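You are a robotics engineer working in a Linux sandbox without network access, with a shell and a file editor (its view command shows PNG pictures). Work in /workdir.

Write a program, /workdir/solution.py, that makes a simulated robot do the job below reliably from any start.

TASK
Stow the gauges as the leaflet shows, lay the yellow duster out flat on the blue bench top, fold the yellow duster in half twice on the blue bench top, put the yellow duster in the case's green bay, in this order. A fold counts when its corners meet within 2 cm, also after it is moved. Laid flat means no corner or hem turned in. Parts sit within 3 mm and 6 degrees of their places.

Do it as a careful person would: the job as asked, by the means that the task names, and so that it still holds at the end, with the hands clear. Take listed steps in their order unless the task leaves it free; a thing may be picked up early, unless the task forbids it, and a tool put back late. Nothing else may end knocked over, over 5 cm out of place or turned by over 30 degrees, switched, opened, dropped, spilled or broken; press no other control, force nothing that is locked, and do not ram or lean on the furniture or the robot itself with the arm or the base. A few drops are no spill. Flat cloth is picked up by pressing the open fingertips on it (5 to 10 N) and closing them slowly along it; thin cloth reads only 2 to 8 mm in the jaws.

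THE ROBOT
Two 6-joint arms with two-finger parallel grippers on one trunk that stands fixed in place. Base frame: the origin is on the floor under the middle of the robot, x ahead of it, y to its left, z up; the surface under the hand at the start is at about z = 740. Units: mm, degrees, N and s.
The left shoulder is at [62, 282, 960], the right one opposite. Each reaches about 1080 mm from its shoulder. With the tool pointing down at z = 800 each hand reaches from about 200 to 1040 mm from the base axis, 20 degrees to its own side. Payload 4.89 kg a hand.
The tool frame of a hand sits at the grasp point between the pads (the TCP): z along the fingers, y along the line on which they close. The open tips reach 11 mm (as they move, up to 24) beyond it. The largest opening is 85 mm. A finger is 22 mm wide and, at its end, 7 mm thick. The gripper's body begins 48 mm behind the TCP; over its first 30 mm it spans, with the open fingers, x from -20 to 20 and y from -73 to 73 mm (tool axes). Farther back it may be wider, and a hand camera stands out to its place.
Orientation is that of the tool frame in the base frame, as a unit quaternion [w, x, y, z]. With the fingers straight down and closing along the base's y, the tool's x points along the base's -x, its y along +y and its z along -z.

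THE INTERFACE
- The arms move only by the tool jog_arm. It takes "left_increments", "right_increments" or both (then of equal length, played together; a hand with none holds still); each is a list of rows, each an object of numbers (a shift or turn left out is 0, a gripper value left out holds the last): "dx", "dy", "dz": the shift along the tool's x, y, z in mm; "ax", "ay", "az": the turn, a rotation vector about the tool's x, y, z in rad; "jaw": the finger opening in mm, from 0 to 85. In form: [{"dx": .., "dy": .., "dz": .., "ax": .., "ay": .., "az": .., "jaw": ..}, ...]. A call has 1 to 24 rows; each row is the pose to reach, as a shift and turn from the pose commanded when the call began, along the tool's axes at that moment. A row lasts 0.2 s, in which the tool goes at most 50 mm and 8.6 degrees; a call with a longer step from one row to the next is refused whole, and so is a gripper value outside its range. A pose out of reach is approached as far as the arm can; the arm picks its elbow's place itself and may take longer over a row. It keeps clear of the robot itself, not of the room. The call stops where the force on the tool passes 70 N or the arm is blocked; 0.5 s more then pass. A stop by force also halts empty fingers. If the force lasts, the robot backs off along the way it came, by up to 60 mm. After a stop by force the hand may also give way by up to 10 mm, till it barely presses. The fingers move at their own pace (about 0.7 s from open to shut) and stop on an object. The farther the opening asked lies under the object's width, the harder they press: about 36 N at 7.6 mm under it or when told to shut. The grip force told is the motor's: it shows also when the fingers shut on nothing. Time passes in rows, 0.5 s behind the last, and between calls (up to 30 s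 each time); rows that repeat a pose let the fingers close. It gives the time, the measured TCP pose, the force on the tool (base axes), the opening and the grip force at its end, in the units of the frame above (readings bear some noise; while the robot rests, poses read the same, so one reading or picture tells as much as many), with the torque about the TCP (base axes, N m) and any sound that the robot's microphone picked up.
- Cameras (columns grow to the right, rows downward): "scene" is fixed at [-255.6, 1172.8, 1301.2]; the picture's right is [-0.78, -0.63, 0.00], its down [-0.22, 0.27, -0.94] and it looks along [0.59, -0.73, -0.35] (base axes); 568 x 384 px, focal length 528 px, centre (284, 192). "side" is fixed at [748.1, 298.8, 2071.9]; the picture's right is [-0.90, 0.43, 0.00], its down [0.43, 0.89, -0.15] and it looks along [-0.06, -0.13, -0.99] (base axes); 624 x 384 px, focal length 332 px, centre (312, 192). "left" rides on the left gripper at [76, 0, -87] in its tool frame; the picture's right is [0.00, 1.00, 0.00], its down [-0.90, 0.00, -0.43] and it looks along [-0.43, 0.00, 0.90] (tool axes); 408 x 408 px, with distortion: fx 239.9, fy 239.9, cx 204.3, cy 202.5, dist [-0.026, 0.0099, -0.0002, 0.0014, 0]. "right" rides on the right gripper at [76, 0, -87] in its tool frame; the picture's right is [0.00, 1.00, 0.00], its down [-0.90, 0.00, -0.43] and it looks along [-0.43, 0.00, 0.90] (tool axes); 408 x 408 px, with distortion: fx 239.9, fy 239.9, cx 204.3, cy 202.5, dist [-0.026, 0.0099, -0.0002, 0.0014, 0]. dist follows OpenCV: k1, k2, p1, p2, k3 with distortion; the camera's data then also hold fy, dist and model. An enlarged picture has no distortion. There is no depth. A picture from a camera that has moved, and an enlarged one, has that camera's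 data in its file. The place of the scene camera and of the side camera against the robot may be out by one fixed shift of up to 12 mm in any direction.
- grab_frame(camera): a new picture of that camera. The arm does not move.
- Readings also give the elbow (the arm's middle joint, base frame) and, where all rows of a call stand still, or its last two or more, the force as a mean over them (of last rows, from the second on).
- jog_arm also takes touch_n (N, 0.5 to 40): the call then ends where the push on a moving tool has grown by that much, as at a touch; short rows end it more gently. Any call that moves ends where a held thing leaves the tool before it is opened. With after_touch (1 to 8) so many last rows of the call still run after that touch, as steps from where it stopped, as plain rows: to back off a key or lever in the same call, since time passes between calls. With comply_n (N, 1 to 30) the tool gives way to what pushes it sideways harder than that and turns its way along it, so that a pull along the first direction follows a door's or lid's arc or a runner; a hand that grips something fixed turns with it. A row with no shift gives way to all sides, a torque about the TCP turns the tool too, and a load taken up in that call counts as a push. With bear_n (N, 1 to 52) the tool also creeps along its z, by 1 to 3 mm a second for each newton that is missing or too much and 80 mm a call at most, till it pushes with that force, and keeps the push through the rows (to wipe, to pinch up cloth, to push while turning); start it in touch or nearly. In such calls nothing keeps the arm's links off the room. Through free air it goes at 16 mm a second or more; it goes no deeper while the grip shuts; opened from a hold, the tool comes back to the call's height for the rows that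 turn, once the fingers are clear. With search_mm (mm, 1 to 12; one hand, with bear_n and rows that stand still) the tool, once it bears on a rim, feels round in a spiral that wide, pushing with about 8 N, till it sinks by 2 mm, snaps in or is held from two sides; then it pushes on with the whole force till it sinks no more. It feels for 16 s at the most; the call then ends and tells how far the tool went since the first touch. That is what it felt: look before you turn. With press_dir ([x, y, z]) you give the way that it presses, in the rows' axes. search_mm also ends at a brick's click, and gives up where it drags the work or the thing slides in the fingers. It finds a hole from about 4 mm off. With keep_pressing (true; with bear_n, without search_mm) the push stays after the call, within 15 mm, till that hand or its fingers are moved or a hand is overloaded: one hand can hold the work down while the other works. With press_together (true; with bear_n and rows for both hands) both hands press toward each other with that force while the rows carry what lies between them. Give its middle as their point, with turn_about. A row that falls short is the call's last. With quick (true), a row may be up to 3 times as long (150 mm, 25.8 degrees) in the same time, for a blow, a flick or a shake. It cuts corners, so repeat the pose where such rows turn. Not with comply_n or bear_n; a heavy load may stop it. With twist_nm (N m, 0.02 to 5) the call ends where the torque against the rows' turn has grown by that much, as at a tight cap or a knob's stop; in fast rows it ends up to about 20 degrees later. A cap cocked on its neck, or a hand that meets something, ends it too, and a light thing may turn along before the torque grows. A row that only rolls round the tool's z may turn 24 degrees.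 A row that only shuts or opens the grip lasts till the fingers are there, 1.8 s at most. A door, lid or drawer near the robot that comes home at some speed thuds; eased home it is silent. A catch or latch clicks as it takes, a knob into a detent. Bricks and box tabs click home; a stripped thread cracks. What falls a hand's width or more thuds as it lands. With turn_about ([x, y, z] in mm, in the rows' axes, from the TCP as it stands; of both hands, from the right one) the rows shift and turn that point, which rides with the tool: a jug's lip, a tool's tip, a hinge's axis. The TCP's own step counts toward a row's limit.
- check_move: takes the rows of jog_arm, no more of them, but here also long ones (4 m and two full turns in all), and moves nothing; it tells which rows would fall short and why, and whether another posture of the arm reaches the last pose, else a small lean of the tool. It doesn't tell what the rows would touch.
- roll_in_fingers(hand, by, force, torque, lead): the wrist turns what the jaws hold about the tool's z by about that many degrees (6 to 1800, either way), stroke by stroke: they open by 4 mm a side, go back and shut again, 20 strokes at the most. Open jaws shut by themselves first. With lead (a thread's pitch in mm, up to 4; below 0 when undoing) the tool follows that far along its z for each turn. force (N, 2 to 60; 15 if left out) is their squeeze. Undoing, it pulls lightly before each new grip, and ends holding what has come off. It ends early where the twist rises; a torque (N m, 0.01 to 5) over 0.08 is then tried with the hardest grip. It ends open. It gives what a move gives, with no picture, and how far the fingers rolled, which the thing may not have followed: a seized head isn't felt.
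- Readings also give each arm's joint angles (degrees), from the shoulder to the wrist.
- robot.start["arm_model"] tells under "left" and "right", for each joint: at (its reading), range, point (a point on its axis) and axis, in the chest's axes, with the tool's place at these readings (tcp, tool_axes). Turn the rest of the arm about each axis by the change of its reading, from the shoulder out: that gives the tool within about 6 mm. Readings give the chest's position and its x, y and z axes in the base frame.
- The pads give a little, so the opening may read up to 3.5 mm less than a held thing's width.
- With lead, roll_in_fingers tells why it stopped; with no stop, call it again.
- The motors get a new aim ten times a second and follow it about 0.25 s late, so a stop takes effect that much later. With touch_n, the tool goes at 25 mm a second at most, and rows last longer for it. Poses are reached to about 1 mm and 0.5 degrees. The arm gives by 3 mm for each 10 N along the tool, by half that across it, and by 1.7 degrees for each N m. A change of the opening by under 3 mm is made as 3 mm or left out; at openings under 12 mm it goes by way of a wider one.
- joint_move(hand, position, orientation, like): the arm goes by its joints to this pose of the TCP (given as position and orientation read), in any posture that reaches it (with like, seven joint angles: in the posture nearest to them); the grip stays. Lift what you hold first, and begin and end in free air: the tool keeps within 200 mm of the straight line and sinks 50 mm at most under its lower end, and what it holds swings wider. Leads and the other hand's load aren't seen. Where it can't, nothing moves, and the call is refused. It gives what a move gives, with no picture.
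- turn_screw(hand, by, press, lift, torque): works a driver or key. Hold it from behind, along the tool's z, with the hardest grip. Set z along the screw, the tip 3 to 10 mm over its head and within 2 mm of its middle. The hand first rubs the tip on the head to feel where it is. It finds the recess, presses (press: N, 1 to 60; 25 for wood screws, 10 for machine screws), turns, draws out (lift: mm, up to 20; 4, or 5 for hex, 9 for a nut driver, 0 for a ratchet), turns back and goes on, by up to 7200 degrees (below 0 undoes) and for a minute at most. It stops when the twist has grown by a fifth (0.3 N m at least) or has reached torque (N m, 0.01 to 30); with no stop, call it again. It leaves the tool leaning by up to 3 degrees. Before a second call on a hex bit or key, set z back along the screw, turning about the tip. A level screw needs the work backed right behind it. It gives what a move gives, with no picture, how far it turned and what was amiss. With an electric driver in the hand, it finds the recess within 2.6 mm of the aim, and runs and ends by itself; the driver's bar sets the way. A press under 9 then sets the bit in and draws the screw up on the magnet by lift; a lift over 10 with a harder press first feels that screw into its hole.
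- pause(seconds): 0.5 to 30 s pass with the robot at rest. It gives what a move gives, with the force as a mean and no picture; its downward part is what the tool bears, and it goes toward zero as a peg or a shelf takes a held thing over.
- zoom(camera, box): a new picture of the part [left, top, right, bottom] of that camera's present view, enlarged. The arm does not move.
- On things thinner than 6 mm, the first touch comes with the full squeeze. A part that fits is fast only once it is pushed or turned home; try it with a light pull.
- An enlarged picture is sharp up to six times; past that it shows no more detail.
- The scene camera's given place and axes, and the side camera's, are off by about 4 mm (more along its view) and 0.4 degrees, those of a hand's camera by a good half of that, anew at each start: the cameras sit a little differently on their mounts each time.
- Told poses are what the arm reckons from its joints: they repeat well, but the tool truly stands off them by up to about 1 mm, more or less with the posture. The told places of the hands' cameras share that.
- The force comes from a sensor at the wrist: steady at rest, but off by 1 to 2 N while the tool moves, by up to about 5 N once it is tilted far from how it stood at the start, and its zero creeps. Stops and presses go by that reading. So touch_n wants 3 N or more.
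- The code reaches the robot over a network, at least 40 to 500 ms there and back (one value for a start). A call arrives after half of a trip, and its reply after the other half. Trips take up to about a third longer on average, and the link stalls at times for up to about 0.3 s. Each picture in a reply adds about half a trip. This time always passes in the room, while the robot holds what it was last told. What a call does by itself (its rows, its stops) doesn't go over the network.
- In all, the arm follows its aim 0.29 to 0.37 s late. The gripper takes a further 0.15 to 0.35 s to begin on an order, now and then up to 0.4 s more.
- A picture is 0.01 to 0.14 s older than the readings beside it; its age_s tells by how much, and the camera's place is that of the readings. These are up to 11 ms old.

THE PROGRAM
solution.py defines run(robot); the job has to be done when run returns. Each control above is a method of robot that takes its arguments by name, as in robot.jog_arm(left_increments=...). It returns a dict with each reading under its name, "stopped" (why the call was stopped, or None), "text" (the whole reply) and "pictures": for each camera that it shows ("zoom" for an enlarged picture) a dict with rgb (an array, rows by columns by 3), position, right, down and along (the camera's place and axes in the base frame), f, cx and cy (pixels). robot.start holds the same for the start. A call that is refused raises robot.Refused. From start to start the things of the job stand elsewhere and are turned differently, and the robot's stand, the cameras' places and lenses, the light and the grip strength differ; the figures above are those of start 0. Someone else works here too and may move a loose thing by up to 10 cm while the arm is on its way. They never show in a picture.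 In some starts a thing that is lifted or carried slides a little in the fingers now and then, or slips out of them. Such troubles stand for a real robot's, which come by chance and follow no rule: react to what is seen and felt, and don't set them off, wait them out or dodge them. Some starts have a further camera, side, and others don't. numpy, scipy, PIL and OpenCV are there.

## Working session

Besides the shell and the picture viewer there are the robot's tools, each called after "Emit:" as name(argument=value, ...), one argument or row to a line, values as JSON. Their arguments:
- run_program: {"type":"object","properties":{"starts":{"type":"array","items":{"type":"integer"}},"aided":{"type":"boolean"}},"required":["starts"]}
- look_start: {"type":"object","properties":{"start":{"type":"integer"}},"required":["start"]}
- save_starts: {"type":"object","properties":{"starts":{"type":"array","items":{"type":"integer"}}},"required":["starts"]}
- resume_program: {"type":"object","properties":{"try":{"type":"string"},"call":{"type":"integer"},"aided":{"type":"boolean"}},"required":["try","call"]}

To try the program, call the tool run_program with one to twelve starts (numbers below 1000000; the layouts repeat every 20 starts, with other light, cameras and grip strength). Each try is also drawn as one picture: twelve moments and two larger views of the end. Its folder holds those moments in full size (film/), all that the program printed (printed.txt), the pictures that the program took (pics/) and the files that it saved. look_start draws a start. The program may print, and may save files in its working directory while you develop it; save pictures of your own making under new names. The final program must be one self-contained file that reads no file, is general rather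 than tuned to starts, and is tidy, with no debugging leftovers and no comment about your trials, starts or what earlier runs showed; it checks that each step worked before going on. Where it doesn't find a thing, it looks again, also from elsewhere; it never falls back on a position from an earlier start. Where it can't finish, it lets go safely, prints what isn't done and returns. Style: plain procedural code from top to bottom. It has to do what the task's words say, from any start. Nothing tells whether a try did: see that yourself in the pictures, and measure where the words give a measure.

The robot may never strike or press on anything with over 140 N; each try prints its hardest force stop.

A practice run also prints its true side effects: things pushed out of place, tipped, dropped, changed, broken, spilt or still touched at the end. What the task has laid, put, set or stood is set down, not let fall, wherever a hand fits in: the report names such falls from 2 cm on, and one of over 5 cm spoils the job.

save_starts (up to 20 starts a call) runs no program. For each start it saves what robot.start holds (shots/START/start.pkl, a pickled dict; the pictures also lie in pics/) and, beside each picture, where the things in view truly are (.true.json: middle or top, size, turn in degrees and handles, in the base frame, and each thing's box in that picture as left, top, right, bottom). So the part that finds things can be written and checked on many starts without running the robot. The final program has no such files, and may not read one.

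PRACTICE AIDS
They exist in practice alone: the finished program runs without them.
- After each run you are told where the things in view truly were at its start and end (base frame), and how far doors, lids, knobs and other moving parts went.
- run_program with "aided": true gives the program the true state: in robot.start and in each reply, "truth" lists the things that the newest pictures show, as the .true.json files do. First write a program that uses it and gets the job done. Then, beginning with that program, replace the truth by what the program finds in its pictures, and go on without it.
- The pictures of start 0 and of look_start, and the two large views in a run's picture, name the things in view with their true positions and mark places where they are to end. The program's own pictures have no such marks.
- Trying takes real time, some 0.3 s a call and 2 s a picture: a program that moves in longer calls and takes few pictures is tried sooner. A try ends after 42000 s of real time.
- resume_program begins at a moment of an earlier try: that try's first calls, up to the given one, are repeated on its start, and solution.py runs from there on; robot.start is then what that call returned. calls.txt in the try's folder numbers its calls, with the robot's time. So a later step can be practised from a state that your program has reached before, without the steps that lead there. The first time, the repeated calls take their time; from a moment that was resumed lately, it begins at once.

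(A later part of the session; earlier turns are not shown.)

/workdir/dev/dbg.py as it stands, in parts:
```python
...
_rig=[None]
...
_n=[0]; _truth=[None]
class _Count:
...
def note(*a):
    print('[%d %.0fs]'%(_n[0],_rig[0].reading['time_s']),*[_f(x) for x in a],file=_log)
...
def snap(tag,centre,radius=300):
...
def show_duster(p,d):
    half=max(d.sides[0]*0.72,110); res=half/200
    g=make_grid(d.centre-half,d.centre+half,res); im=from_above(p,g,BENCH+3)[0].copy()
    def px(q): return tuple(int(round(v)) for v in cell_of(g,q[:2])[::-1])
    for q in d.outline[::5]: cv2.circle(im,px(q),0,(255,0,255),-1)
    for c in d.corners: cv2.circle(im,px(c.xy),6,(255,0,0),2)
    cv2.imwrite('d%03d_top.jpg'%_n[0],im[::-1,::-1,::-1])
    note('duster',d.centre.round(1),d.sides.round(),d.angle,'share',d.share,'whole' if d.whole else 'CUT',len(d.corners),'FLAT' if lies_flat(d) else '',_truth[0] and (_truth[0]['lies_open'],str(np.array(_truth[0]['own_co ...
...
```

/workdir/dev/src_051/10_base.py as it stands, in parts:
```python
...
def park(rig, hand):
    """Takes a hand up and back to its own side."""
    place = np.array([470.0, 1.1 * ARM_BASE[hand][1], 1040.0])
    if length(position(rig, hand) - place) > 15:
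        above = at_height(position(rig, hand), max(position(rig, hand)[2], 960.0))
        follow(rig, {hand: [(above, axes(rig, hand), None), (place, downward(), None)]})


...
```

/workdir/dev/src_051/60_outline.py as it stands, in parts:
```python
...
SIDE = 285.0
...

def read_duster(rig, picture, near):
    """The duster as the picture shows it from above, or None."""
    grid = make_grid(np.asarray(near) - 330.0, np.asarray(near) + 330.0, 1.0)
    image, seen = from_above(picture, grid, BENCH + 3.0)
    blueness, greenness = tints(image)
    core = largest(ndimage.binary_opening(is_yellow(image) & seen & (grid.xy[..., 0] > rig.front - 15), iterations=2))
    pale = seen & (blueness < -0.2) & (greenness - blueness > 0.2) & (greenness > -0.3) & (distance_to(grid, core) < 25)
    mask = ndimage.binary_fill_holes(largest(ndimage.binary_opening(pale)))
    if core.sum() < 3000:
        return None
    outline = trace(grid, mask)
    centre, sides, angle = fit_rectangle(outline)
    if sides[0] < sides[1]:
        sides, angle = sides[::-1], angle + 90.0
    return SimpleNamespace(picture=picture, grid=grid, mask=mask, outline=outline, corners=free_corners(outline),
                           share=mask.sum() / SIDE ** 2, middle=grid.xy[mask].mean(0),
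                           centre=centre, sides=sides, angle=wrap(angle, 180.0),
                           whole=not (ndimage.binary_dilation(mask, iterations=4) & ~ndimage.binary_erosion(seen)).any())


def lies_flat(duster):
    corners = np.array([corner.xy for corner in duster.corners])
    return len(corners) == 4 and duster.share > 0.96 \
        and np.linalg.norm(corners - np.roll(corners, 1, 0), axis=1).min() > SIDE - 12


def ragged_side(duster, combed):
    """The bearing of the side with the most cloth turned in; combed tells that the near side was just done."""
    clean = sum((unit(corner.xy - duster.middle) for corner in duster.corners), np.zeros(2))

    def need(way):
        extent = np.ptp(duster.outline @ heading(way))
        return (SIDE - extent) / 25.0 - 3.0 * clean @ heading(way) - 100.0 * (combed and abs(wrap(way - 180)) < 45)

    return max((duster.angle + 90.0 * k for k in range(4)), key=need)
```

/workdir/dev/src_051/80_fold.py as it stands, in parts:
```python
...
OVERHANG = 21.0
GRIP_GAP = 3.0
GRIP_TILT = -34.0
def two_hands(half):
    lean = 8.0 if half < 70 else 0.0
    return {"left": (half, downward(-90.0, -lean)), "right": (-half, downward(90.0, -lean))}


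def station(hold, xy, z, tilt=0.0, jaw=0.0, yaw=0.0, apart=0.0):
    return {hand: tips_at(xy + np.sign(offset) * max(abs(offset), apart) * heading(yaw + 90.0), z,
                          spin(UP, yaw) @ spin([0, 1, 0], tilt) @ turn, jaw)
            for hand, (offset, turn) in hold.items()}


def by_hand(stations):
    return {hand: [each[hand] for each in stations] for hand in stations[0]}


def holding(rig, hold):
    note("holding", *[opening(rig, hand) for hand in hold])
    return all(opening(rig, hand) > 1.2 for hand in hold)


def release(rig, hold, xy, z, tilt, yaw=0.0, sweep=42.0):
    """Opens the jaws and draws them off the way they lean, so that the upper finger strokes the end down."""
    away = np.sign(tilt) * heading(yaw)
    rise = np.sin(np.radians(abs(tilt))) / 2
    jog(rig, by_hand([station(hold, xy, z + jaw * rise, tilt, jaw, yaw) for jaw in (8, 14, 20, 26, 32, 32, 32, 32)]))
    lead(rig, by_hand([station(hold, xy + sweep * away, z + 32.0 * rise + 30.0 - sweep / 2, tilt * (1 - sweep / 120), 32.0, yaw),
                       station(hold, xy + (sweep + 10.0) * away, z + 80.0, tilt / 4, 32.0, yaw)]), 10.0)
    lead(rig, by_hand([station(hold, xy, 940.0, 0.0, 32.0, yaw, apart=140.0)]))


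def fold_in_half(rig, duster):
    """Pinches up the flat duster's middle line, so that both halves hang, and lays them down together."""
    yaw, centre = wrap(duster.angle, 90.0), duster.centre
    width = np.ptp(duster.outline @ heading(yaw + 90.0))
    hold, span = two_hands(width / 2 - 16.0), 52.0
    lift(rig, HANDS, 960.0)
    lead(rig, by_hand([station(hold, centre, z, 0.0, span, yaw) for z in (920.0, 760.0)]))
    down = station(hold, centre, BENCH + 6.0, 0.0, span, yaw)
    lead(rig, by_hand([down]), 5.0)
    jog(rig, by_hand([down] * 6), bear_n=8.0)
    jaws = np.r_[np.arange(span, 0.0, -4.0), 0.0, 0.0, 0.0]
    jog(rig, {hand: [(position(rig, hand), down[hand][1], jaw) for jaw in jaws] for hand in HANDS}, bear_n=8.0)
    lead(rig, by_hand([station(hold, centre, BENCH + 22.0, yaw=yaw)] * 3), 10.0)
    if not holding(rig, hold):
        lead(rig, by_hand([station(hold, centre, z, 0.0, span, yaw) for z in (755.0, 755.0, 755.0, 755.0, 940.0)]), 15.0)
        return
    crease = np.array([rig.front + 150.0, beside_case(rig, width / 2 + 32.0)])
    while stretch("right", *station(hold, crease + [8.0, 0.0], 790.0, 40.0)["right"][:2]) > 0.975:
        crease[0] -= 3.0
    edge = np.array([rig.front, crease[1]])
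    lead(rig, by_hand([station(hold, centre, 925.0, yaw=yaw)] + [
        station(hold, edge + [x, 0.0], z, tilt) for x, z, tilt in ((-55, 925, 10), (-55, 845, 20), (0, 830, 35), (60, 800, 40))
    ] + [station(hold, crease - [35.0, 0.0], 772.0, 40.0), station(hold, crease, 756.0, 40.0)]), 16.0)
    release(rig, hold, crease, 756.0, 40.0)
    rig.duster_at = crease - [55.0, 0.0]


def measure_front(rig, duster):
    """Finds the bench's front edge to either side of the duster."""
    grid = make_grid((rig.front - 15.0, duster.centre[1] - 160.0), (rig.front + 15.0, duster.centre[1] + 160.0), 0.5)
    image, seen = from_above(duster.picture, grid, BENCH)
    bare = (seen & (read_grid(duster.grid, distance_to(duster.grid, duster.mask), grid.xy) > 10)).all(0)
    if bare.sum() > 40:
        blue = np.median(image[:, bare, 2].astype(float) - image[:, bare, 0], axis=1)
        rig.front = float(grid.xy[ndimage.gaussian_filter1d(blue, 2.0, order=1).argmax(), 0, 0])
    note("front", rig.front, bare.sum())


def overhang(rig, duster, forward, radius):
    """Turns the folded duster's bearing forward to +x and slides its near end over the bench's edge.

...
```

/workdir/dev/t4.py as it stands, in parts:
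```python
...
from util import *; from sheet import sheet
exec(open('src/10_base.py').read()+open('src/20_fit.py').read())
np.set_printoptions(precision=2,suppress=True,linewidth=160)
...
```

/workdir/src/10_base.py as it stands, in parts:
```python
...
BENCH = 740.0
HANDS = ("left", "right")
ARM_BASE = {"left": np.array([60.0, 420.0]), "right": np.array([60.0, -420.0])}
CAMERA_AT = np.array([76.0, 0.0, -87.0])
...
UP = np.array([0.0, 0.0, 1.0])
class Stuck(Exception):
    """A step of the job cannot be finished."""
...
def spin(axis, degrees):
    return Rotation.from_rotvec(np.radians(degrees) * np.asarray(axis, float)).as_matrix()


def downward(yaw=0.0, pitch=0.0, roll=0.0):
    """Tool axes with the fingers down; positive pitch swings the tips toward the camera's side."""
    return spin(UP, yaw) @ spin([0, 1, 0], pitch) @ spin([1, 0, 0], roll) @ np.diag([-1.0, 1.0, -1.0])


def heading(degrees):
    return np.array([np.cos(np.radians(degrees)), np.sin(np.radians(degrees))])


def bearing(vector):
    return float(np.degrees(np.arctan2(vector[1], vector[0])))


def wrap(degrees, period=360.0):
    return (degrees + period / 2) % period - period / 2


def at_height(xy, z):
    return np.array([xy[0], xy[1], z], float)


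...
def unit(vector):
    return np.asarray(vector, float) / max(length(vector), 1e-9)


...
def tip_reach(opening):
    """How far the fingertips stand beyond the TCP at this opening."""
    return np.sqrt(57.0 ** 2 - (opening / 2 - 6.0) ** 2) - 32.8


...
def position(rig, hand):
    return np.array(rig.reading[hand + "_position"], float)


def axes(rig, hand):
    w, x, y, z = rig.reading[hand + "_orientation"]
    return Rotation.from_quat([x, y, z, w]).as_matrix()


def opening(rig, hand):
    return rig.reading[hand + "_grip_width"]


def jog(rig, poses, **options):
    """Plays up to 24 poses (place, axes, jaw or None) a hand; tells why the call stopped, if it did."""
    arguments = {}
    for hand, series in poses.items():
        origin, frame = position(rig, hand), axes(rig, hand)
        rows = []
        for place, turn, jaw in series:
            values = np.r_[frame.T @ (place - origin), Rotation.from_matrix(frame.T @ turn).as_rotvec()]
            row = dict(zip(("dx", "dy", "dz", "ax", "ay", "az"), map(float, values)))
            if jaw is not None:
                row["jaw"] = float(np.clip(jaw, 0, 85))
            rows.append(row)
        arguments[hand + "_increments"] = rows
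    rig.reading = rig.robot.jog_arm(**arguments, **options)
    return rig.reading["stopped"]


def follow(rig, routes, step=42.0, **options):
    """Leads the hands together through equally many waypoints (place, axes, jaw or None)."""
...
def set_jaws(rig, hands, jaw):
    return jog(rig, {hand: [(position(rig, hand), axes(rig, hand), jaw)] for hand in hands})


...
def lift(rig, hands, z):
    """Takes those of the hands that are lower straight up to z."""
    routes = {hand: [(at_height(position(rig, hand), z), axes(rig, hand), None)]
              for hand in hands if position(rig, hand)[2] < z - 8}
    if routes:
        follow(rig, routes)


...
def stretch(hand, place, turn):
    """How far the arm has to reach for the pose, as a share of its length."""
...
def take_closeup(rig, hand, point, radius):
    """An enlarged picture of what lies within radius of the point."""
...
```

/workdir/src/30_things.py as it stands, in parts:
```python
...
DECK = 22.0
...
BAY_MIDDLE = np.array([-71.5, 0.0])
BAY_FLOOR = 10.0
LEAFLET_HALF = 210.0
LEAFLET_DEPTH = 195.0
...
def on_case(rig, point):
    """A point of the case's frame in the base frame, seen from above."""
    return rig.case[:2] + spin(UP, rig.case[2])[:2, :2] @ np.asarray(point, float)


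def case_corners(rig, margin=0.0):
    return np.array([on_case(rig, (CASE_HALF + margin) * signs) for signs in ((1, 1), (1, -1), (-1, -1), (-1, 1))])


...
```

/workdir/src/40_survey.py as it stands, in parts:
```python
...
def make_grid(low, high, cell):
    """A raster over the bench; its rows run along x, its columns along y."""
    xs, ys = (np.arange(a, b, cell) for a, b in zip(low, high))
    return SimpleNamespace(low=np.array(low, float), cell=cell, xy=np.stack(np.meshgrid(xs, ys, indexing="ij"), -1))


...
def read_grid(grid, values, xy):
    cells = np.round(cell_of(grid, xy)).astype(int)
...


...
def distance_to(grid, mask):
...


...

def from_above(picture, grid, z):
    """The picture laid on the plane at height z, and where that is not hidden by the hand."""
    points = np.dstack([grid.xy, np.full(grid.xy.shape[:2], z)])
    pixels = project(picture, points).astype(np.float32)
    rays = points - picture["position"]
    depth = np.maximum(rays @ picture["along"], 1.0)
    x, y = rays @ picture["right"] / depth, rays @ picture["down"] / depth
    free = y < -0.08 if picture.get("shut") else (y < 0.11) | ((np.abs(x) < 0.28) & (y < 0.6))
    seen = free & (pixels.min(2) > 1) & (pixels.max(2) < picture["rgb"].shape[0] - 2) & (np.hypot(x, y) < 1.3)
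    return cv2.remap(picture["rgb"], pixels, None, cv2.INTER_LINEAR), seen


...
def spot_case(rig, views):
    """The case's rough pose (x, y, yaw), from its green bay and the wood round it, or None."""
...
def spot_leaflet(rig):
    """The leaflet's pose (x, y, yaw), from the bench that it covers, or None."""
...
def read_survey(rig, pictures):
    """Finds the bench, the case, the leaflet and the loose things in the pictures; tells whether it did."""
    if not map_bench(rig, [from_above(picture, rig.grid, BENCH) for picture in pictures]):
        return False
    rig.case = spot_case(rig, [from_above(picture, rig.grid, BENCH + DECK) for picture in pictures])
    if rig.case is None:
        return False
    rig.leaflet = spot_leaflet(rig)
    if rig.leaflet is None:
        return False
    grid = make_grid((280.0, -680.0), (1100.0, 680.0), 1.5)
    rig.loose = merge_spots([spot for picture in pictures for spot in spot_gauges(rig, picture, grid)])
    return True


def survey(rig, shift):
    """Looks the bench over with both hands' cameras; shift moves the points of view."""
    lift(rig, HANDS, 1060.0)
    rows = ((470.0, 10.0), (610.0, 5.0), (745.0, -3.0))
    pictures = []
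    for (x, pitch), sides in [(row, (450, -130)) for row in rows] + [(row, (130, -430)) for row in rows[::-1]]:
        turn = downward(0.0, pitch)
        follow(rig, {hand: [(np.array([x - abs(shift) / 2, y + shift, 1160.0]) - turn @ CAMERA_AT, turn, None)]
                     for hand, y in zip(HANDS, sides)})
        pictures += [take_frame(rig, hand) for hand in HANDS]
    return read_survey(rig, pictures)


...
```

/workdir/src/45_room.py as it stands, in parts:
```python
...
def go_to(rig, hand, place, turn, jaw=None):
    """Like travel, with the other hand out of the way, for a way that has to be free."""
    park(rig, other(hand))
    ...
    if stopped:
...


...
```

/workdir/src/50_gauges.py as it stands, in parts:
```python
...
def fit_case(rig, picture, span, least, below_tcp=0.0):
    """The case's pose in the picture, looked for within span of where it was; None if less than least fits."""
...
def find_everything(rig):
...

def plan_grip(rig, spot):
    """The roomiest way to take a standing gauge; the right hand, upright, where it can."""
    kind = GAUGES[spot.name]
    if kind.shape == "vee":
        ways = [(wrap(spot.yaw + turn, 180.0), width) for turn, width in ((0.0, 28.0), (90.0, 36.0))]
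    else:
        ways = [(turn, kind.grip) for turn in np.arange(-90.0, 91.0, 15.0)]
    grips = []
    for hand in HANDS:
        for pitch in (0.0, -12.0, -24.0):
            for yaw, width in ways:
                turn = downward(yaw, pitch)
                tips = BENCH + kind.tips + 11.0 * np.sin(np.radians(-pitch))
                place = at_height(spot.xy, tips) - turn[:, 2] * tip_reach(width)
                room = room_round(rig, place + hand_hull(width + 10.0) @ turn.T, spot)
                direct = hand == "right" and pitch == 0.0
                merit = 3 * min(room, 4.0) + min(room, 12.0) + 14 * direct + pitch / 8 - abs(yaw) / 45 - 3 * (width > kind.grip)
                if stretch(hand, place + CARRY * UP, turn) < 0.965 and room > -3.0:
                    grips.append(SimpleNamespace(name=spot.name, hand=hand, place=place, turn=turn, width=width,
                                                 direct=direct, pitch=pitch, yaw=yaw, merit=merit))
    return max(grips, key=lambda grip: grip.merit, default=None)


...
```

```bash
cd /workdir && python3 - <<'E'
p='src/40_survey.py'; s=open(p).read()
s=s.replace('''    rows = ((470.0, 10.0)''','''    jaws = {hand: None if gripping(rig, hand) else 85.0 for hand in HANDS}
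    rows = ((470.0, 10.0)''')
s=s.replace("- turn @ CAMERA_AT, turn, None)]\n                     for hand, y in","- turn @ CAMERA_AT, turn, jaws[hand])]\n                     for hand, y in")
s=s.replace('''    rig.case = spot_case(rig, [from_above(picture, rig.grid, BENCH + DECK) for picture in pictures])
    if rig.case is None:
        return False
    rig.leaflet = spot_leaflet(rig)
    if rig.leaflet is None:
        return False
''','''    case = spot_case(rig, [from_above(picture, rig.grid, BENCH + DECK) for picture in pictures])
    if case is None:
        return False
    rig.case = case
    leaflet = spot_leaflet(rig)
    if leaflet is None:
        return False
    rig.leaflet = leaflet
''')
open(p,'w').write(s)
p='src/10_base.py'; s=open(p).read()
s=s.replace('''def jog(rig, poses''','''def gripping(rig, hand):
    return rig.reading[hand + "_grasp_force"] > 5.0


def jog(rig, poses''')
open(p,'w').write(s)
p='src/60_outline.py'; s=open(p).read()
s=s.replace('''def read_duster(rig, picture, near):
    """The duster as the picture shows it from above, or None."""''','''def read_duster(rig, picture, near, z):
    """The duster as the picture shows it from above, if it lies at the height z, or None."""''')
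s=s.replace("from_above(picture, grid, BENCH + 3.0)","from_above(picture, grid, z)")
s=s.replace('''def ragged_side(''','''def lies_folded(duster, long, short):
    """Whether the outline is a full rectangle of these shares of the duster's side, as when the corners meet."""
    excess = duster.sides - SIDE * np.array([long, short])
    return bool(np.all((excess > -14.0) & (excess < 17.0))) and duster.share > 0.93 * long * short \\
        and duster.share * SIDE ** 2 > 0.87 * duster.sides.prod()


def ragged_side(''')
open(p,'w').write(s)
E
cat > src/70_spread.py <<'E'
# ---------------------------------------------------------------- spreading the duster

def tips_at(xy, z, turn, jaw):
    """The waypoint that has the middle between the fingertips at this place."""
    return at_height(xy, z) - turn[:, 2] * tip_reach(jaw), turn, jaw


def lead(rig, routes, step=35.0):
    """Like follow, for a way that has to be free."""
    if max(stretch(hand, place, turn) for hand, route in routes.items() for place, turn, _ in route) > 0.985:
        raise Stuck("a place is out of reach")
    stopped = follow(rig, routes, step)
    if stopped:
        raise Stuck("an arm did not get through: " + stopped)


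def beside_case(rig, gap):
    """The y that lies this far to the left of the case."""
    return case_corners(rig)[:, 1].max() + gap


def hand_for(places, z):
    """The right hand if it reaches all these places with ease, else the one that reaches them better."""
    needs = {hand: max(stretch(hand, at_height(xy, z), downward()) for xy in places) for hand in HANDS}
    return "right" if needs["right"] < 0.92 else min(needs, key=needs.get)


def watch(rig, xy, radius):
    """A picture from above of what lies within radius of the point; the right hand takes it where it reaches."""
    height, turn = 2.3 * radius, downward()
    for hand, aside in (("right", 0.0), ("right", -0.25), ("left", 0.0)):
        place = at_height(xy + height * np.array([-0.177, aside]), BENCH + height) - turn @ CAMERA_AT
        if stretch(hand, place, turn) < 0.95 and (hand == "left" or place[1] < 230):
            break
    while stretch(hand, place, turn) > 0.95:
        place[:2] -= 10.0 * unit(place[:2] - ARM_BASE[hand])
    go_to(rig, hand, place, turn, 85.0)
    return take_closeup(rig, hand, at_height(xy, BENCH), 1.25 * radius)


def find_duster(rig, radius=215.0, z=BENCH + 3.0):
    """Looks for the duster where it was last, then all along the bench."""
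    for xy in [rig.duster_at] + [np.array([rig.front + 200.0, y]) for y in (300.0, 0.0, 550.0, -300.0)]:
        for attempt in range(3):
            picture = watch(rig, xy, radius)
            duster = read_duster(rig, picture, xy, z)
            if duster is None:
                break
            show_duster(picture, duster)
            if duster.whole or attempt == 2:
                rig.duster_at = duster.middle
                return duster
            xy, radius = duster.centre, min(radius + 40.0, 235.0)
        radius = 215.0
    raise Stuck("the duster was not found")


def touch_down(rig, hand, xy, turn, jaw):
    """Sets the open fingertips on whatever lies at this place."""
    go_to(rig, hand, *tips_at(xy, BENCH + 85.0, turn, jaw))
    if not follow(rig, {hand: [tips_at(xy, BENCH + 38.0, turn, jaw)]}, 20.0):
        follow(rig, {hand: [tips_at(xy, BENCH - 5.0, turn, jaw)]}, 5.0, touch_n=4.0)


def glide(rig, xy, legs, jaw=85.0):
    """Slides the duster under two fingertips pressed on it at xy; each leg is (place, turn since the start)."""
    yaw = float(np.clip(-legs[-1][1], -95.0, 95.0))
    hand = hand_for([xy] + [place for place, _ in legs], BENCH + 110.0)
    touch_down(rig, hand, xy, downward(yaw), jaw)
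    for place, angle in legs:
        turn = downward(yaw + angle)
        inside = rig.front + 22.0 + abs(turn[0, 1]) * jaw / 2
        target = np.array([max(place[0], inside), place[1], position(rig, hand)[2]])
        stopped = follow(rig, {hand: [(target, turn, None)] * 2}, 18.0, bear_n=4.0)
        if stopped: note("GLIDE", hand, position(rig, hand) - target, rig.reading[hand + "_ft_force"], stopped)  # DEBUG
    lift(rig, [hand], BENCH + 110.0)


def press_point(duster, wanted, margin):
    """The place nearest to the wanted one that lies margin inside the duster's outline, or as far as any does."""
    depth = distance_to(duster.grid, ~duster.mask)
    inner = duster.grid.xy[depth >= min(margin, depth.max() - 2.0)]
    return inner[np.linalg.norm(inner - wanted, axis=1).argmin()]


def comb(rig, duster, way):
    """Turns that side of the duster to the bench's front edge, lets it hang over, and draws it back."""
    note("comb", way)
    xy = press_point(duster, duster.centre - 40.0 * heading(way), 60.0)
    angle = wrap(180.0 - way)
    y = beside_case(rig, 225.0)
    glide(rig, xy, [(np.array([rig.front + x, y]), angle) for x in (190.0, 0.0, 238.0)])
    rig.duster_at = np.array([rig.front + 190.0, y])


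def pinch(rig, hands, span):
    """Presses the open fingertips on the cloth and closes them slowly along it."""
    turns = {hand: axes(rig, hand) for hand in hands}
    for jaws in ([span] * 6, np.r_[np.arange(span, 0.0, -4.0), 0.0, 0.0, 0.0]):
        jog(rig, {hand: [(position(rig, hand), turns[hand], jaw) for jaw in jaws] for hand in hands}, bear_n=8.0)


def shake_out(rig, duster):
    """Pinches the duster's upper layer near its rim, lets it hang open, and draws it back over the bench's edge."""
    note("shake out")
    rim = duster.outline[np.linalg.norm(duster.outline - duster.middle, axis=1).argmax()]
    xy = press_point(duster, rim, 32.0)
    y = beside_case(rig, 225.0)
    hand = hand_for([xy, (rig.front + 300.0, y)], BENCH + 330.0)
    turn = downward(wrap(bearing(rim - duster.middle), 180.0))
    touch_down(rig, hand, xy, turn, 44.0)
    pinch(rig, [hand], 44.0)
    follow(rig, {hand: [tips_at(xy, BENCH + 330.0, turn, 0.0)] + [
        tips_at((rig.front + x, y), BENCH + z, downward(), 0.0)
        for x, z in ((-45, 330), (-45, 130), (40, 45), (290, 22), (300, 14))]}, 22.0)
    set_jaws(rig, [hand], 50.0)
    lift(rig, [hand], BENCH + 140.0)
    rig.duster_at = np.array([rig.front + 170.0, y])


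def spread(rig):
    """Combs the duster out till it lies flat on the bench; gives it as it then lies."""
    for count in range(24):
        duster = find_duster(rig)
        if lies_flat(duster) and duster.outline[:, 0].min() > rig.front + 2.0:
            return duster
        if count % 8 == 7:
            shake_out(rig, duster)
        else:
            comb(rig, duster, ragged_side(duster, count % 8 > 0))
    raise Stuck("the duster would not lie flat")


E
python3 - <<'E'
p='/workdir/src/80_fold.py'; s=open(p).read()
a=s.index('def fold_in_half(')
s=s[:a]+'''def fold_in_half(rig, duster):
    """Pinches up the flat duster's middle line, so that both halves hang, and lays them down together."""
    yaw, centre = wrap(duster.angle, 90.0), duster.centre
    width = np.ptp(duster.outline @ heading(yaw + 90.0))
    hold, span = two_hands(width / 2 - 16.0), 52.0
    lift(rig, HANDS, 960.0)
    lead(rig, by_hand([station(hold, centre, z, 0.0, span, yaw) for z in (920.0, 760.0)]))
    lead(rig, by_hand([station(hold, centre, BENCH + 6.0, 0.0, span, yaw)]), 5.0)
    pinch(rig, HANDS, span)
    crease = np.array([rig.front + 150.0, beside_case(rig, width / 2 + 32.0)])
    while stretch("right", *station(hold, crease + [8.0, 0.0], 790.0, 40.0)["right"][:2]) > 0.975:
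        crease[0] -= 3.0
    edge = np.array([rig.front, crease[1]])
    if carry(rig, hold, [station(hold, centre, BENCH + 22.0, yaw=yaw)] * 3, 10.0) and carry(
            rig, hold, [station(hold, centre, 925.0, yaw=yaw)] + [
                station(hold, edge + [x, 0.0], z, tilt) for x, z, tilt in ((-55, 925, 10), (-55, 845, 20), (0, 830, 35), (60, 800, 40))
            ] + [station(hold, crease - [35.0, 0.0], 772.0, 40.0), station(hold, crease, 756.0, 40.0)], 16.0):
        release(rig, hold, crease, 756.0, 40.0)
        rig.duster_at = crease - [55.0, 0.0]


def measure_front(rig, duster):
    """Finds the bench's front edge to either side of the duster."""
    grid = make_grid((rig.front - 15.0, duster.centre[1] - 160.0), (rig.front + 15.0, duster.centre[1] + 160.0), 0.5)
    image, seen = from_above(duster.picture, grid, BENCH)
    bare = (seen & (read_grid(duster.grid, distance_to(duster.grid, duster.mask), grid.xy) > 10)).all(0)
    if bare.sum() > 40:
        blue = np.median(image[:, bare, 2].astype(float) - image[:, bare, 0], axis=1)
        rig.front = float(grid.xy[ndimage.gaussian_filter1d(blue, 2.0, order=1).argmax(), 0, 0])
    note("front", rig.front, bare.sum())


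def clamp_end(rig, hold, y):
    """Takes the end that juts over the bench's edge by its two faces; tells whether all the hands have it."""
    edge = np.array([rig.front - GRIP_GAP, y])

    def closing(jaw):
        return station(hold, edge, BENCH + 7.0 - min(jaw, 55.0) / 2 * np.sin(np.radians(-GRIP_TILT)), GRIP_TILT, jaw)

    lift(rig, HANDS, 960.0)
    lead(rig, by_hand([station(hold, edge + [x, 0.0], z, tilt, 85.0, apart=apart) for x, z, tilt, apart in
                       ((70, 950, 0, 140), (45, 880, -15, 0), (-6, 800, GRIP_TILT, 0), (-6, 745, GRIP_TILT, 0))]))
    lead(rig, by_hand([closing(85.0)]), 6.0)
    jog(rig, by_hand([closing(jaw) for jaw in np.r_[np.arange(85.0, 0.0, -6.0), np.zeros(6)]]))
    note("clamped", *[rig.reading[hand + "_ft_force"] for hand in hold])
    lead(rig, by_hand([station(hold, edge + [5.0, 0.0], BENCH + 25.0, GRIP_TILT)] * 3), 8.0)
    if holding(rig, hold):
        return True
    release(rig, hold, edge + [5.0, 0.0], BENCH + 20.0, GRIP_TILT, sweep=10.0)
    return False


def take_end(rig, duster, shape, forward, hold, aside):
    """Turns the folded duster's side at the bearing forward to +x, slides its near end over the bench's edge,
    and takes it there, aside from its middle. Gives the duster as it lay, or None if it is not of that shape."""
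    y = max(beside_case(rig, 98.0), -20.0)
    for attempt in range(8):
        if not lies_folded(duster, *shape):
            break
        way = wrap(duster.angle, 90.0) + (0.0 if attempt else forward)
        jut = rig.front - np.percentile(duster.outline[:, 0], 6.0)
        note("jut", jut, way, duster.centre[1] - y)
        if attempt and abs(way) < 2.5 and abs(jut - OVERHANG) < 3.5 and abs(duster.centre[1] - y) < 8:
            if clamp_end(rig, hold, duster.centre[1] + aside):
                return duster
        else:
            half = -np.percentile((duster.outline - duster.centre) @ heading(way), 6.0)
            rig.duster_at = np.array([rig.front - OVERHANG + half, y])
            clear = np.array([rig.front + 170.0, y + 85.0])
            legs = [(clear, 0.0), (clear, -way)] if abs(way) > 10 else []
            glide(rig, duster.centre, legs + [(rig.duster_at, -way)])
        duster = find_duster(rig, 90.0 + 80.0 * shape[0])
        measure_front(rig, duster)
    return None


def fold_again(rig):
    """Carries the once folded duster's one end over to the other; tells whether it did."""
    hold = two_hands(48.0)
    strip = take_end(rig, find_duster(rig, 170.0), (1.0, 0.5), 90.0, hold, 0.0)
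    if strip is None:
        return False
    y = strip.centre[1]
    near, far = np.percentile(strip.outline[:, 0], [6.0, 94.0])
    start = np.array([rig.front - GRIP_GAP, y])
    end = np.array([far - (start[0] - near) - 6.0, y + (far - near) / 2 * np.sin(np.radians(wrap(strip.angle, 180.0)))])
    way = ((0.08, 790, -30), (0.27, 825, -18), (0.5, 840, 0), (0.73, 820, 13), (0.92, 780, 23), (1.0, 756, 25))
    if not carry(rig, hold, [station(hold, start + share * (end - start), z, tilt) for share, z, tilt in way], 12.0):
        return False
    release(rig, hold, end, 756.0, 25.0)
    rig.duster_at = np.array([far - 72.0, y])
    return True


def lay_in_bay(rig):
    """Takes the twice folded duster beside its four corners, and draws it over the case's wall into the bay.

    Tells whether it then lies there, still folded."""
    hold, aside = {"right": (0.0, downward(-90.0))}, 24.0
    packet = find_duster(rig, 130.0)
    relocate_case(rig)
    packet = take_end(rig, packet, (0.5, 0.5), 180.0, hold, -aside)
    if packet is None:
        return False
    yaw = rig.case[2] + 90.0
    edge = np.array([rig.front, packet.centre[1] - aside])
    end = on_case(rig, BAY_MIDDLE + [aside - 5.0, -42.0])
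    rise = [station(hold, edge + [x, 0.0], z, tilt) for x, z, tilt in ((10, 800, -34), (60, 895, -30))]
    way = [station(hold, end + offset * heading(yaw), z, tilt, yaw=yaw) for offset, z, tilt in
           ((205, 895, -30), (190, 870, -32), (135, 848, -38), (75, 824, -42), (26, 796, -42), (0, 768, -40))]
    if not (carry(rig, hold, rise + way[:1], 16.0) and carry(rig, hold, way[1:], 11.0)):
        return False
    release(rig, hold, end, 768.0, -40.0, yaw, sweep=16.0)
    rig.duster_at = on_case(rig, BAY_MIDDLE)
    packet = find_duster(rig, 130.0, BENCH + BAY_FLOOR + 7.0)
    off_middle = np.abs((packet.outline - on_case(rig, BAY_MIDDLE)) @ spin(UP, rig.case[2])[:2, :2]).max()
    note("in bay", off_middle)
    return lies_folded(packet, 0.5, 0.5) and off_middle < BAY_HALF + 6.0


def put_duster_away(rig):
    rig.duster_at = rig.grid.xy[rig.duster_area if rig.duster_area.any() else rig.bench].mean(0)
    for attempt in range(4):
        if attempt:
            duster = find_duster(rig)
            if duster.share < 0.8:
                shake_out(rig, duster)
        fold_in_half(rig, spread(rig))
        if fold_again(rig) and lay_in_bay(rig):
            return
    raise Stuck("the duster does not lie neatly folded in the bay")


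'''
s=s.replace('''def release(rig''','''def put_down(rig, hands):
    """Lowers the hands, with whatever they hold, onto what lies beneath, lets go there and lifts them."""
    nearest = min(position(rig, hand)[0] for hand in hands)
    shift = np.array([max(rig.front + 150.0 - nearest, 0.0), 0.0, 0.0])
    follow(rig, {hand: [(at_height(position(rig, hand) + shift, max(position(rig, hand)[2], BENCH + 60.0)),
                         axes(rig, hand), None)] for hand in hands}, 20.0)
    follow(rig, {hand: [(at_height(position(rig, hand), BENCH + 30.0), axes(rig, hand), None)] for hand in hands},
           5.0, touch_n=5.0)
    set_jaws(rig, hands, max(opening(rig, hand) for hand in hands) + 30.0)
    lift(rig, hands, 940.0)


def carry(rig, hold, stations, step):
    """Carries the cloth through the stations; puts it down if a hand has lost it, and tells whether it got there."""
    if not follow(rig, by_hand(stations), step) and holding(rig, hold):
        return True
    note("CARRY FAILED", rig.reading["stopped"], *[(position(rig, hand), opening(rig, hand)) for hand in hold])
    snap("carry", position(rig, "right"), 250)
    put_down(rig, list(hold))
    return False


def release(rig''')
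s=s.replace('''    lift(rig, HANDS, 960.0)
    lead(rig, by_hand([station(hold, edge + [x, 0.0], z, tilt, 85.0''','''    lift(rig, hold, 960.0)
    if "left" not in hold:
        park(rig, "left")
    lead(rig, by_hand([station(hold, edge + [x, 0.0], z, tilt, 85.0''')
open(p,'w').write(s)

p='/workdir/src/30_things.py'; s=open(p).read()
s=s.replace("BAY_FLOOR = 10.0\n","BAY_HALF = 91.0\nBAY_FLOOR = 10.0\n")
open(p,'w').write(s)

p='/workdir/src/50_gauges.py'; s=open(p).read()
s=s.replace('''def plan_grip(''','''def relocate_case(rig):
    """Makes sure that the case still stands where it was."""
    go_to(rig, "right", at_height(on_case(rig, (110.0, 0.0)), BENCH + 190.0), downward(), 85.0)
    picture = take_closeup(rig, "right", at_height(on_case(rig, (95.0, 0.0)), BENCH + DECK), 135.0)
    pose = fit_case(rig, picture, 8.0, 0.5)
    if pose is None:
        find_everything(rig)
    else:
        rig.case = pose


def plan_grip(''')
open(p,'w').write(s)
E
cat > src/90_main.py <<'E'
# ---------------------------------------------------------------- the job

def stand_clear(rig):
    """Sets down what the hands still hold, and takes them out of the way."""
    rig.reading = rig.robot.pause(seconds=0.5)
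    busy = [hand for hand in HANDS if gripping(rig, hand)]
    if busy:
        put_down(rig, busy)
    for hand in HANDS:
        park(rig, hand)


def run(robot):
    rig = SimpleNamespace(robot=robot, reading=robot.start, camera_fix={hand: np.zeros(6) for hand in HANDS},
                          grid=make_grid((200.0, -800.0), (1300.0, 800.0), 2.5), surveys=0, filled=[], loose=[],
                          front=0.0, leaflet=np.array([2000.0, 0.0, 0.0]))
    rig.lenses = {hand: robot.grab_frame(camera=hand)["pictures"][hand] for hand in HANDS}
    debug_start(rig)
    steps = [(find_everything, "find the case"), (stow_gauges, "stow the gauges"),
             (put_duster_away, "spread and fold the duster and put it in the bay")]
    try:
        while steps:
            steps[0][0](rig)
            steps.pop(0)
    except (Stuck, robot.Refused) as trouble:
        print(f"Not done: {'; '.join(what for _, what in steps)} ({trouble}).")
    stand_clear(rig)
    if not steps:
        print("Done: the gauges are stowed, and the duster lies folded in the bay.")
E
cat >> dev/dbg.py <<'E'
def debug_start(rig):
    _rig[0]=rig; rig.scene=rig.robot.start["pictures"]["scene"]; rig.robot=_Count(rig.robot); _n[0]=2
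E
dev/build.sh dev/dbg.py
```

```text
1591 solution.py
```

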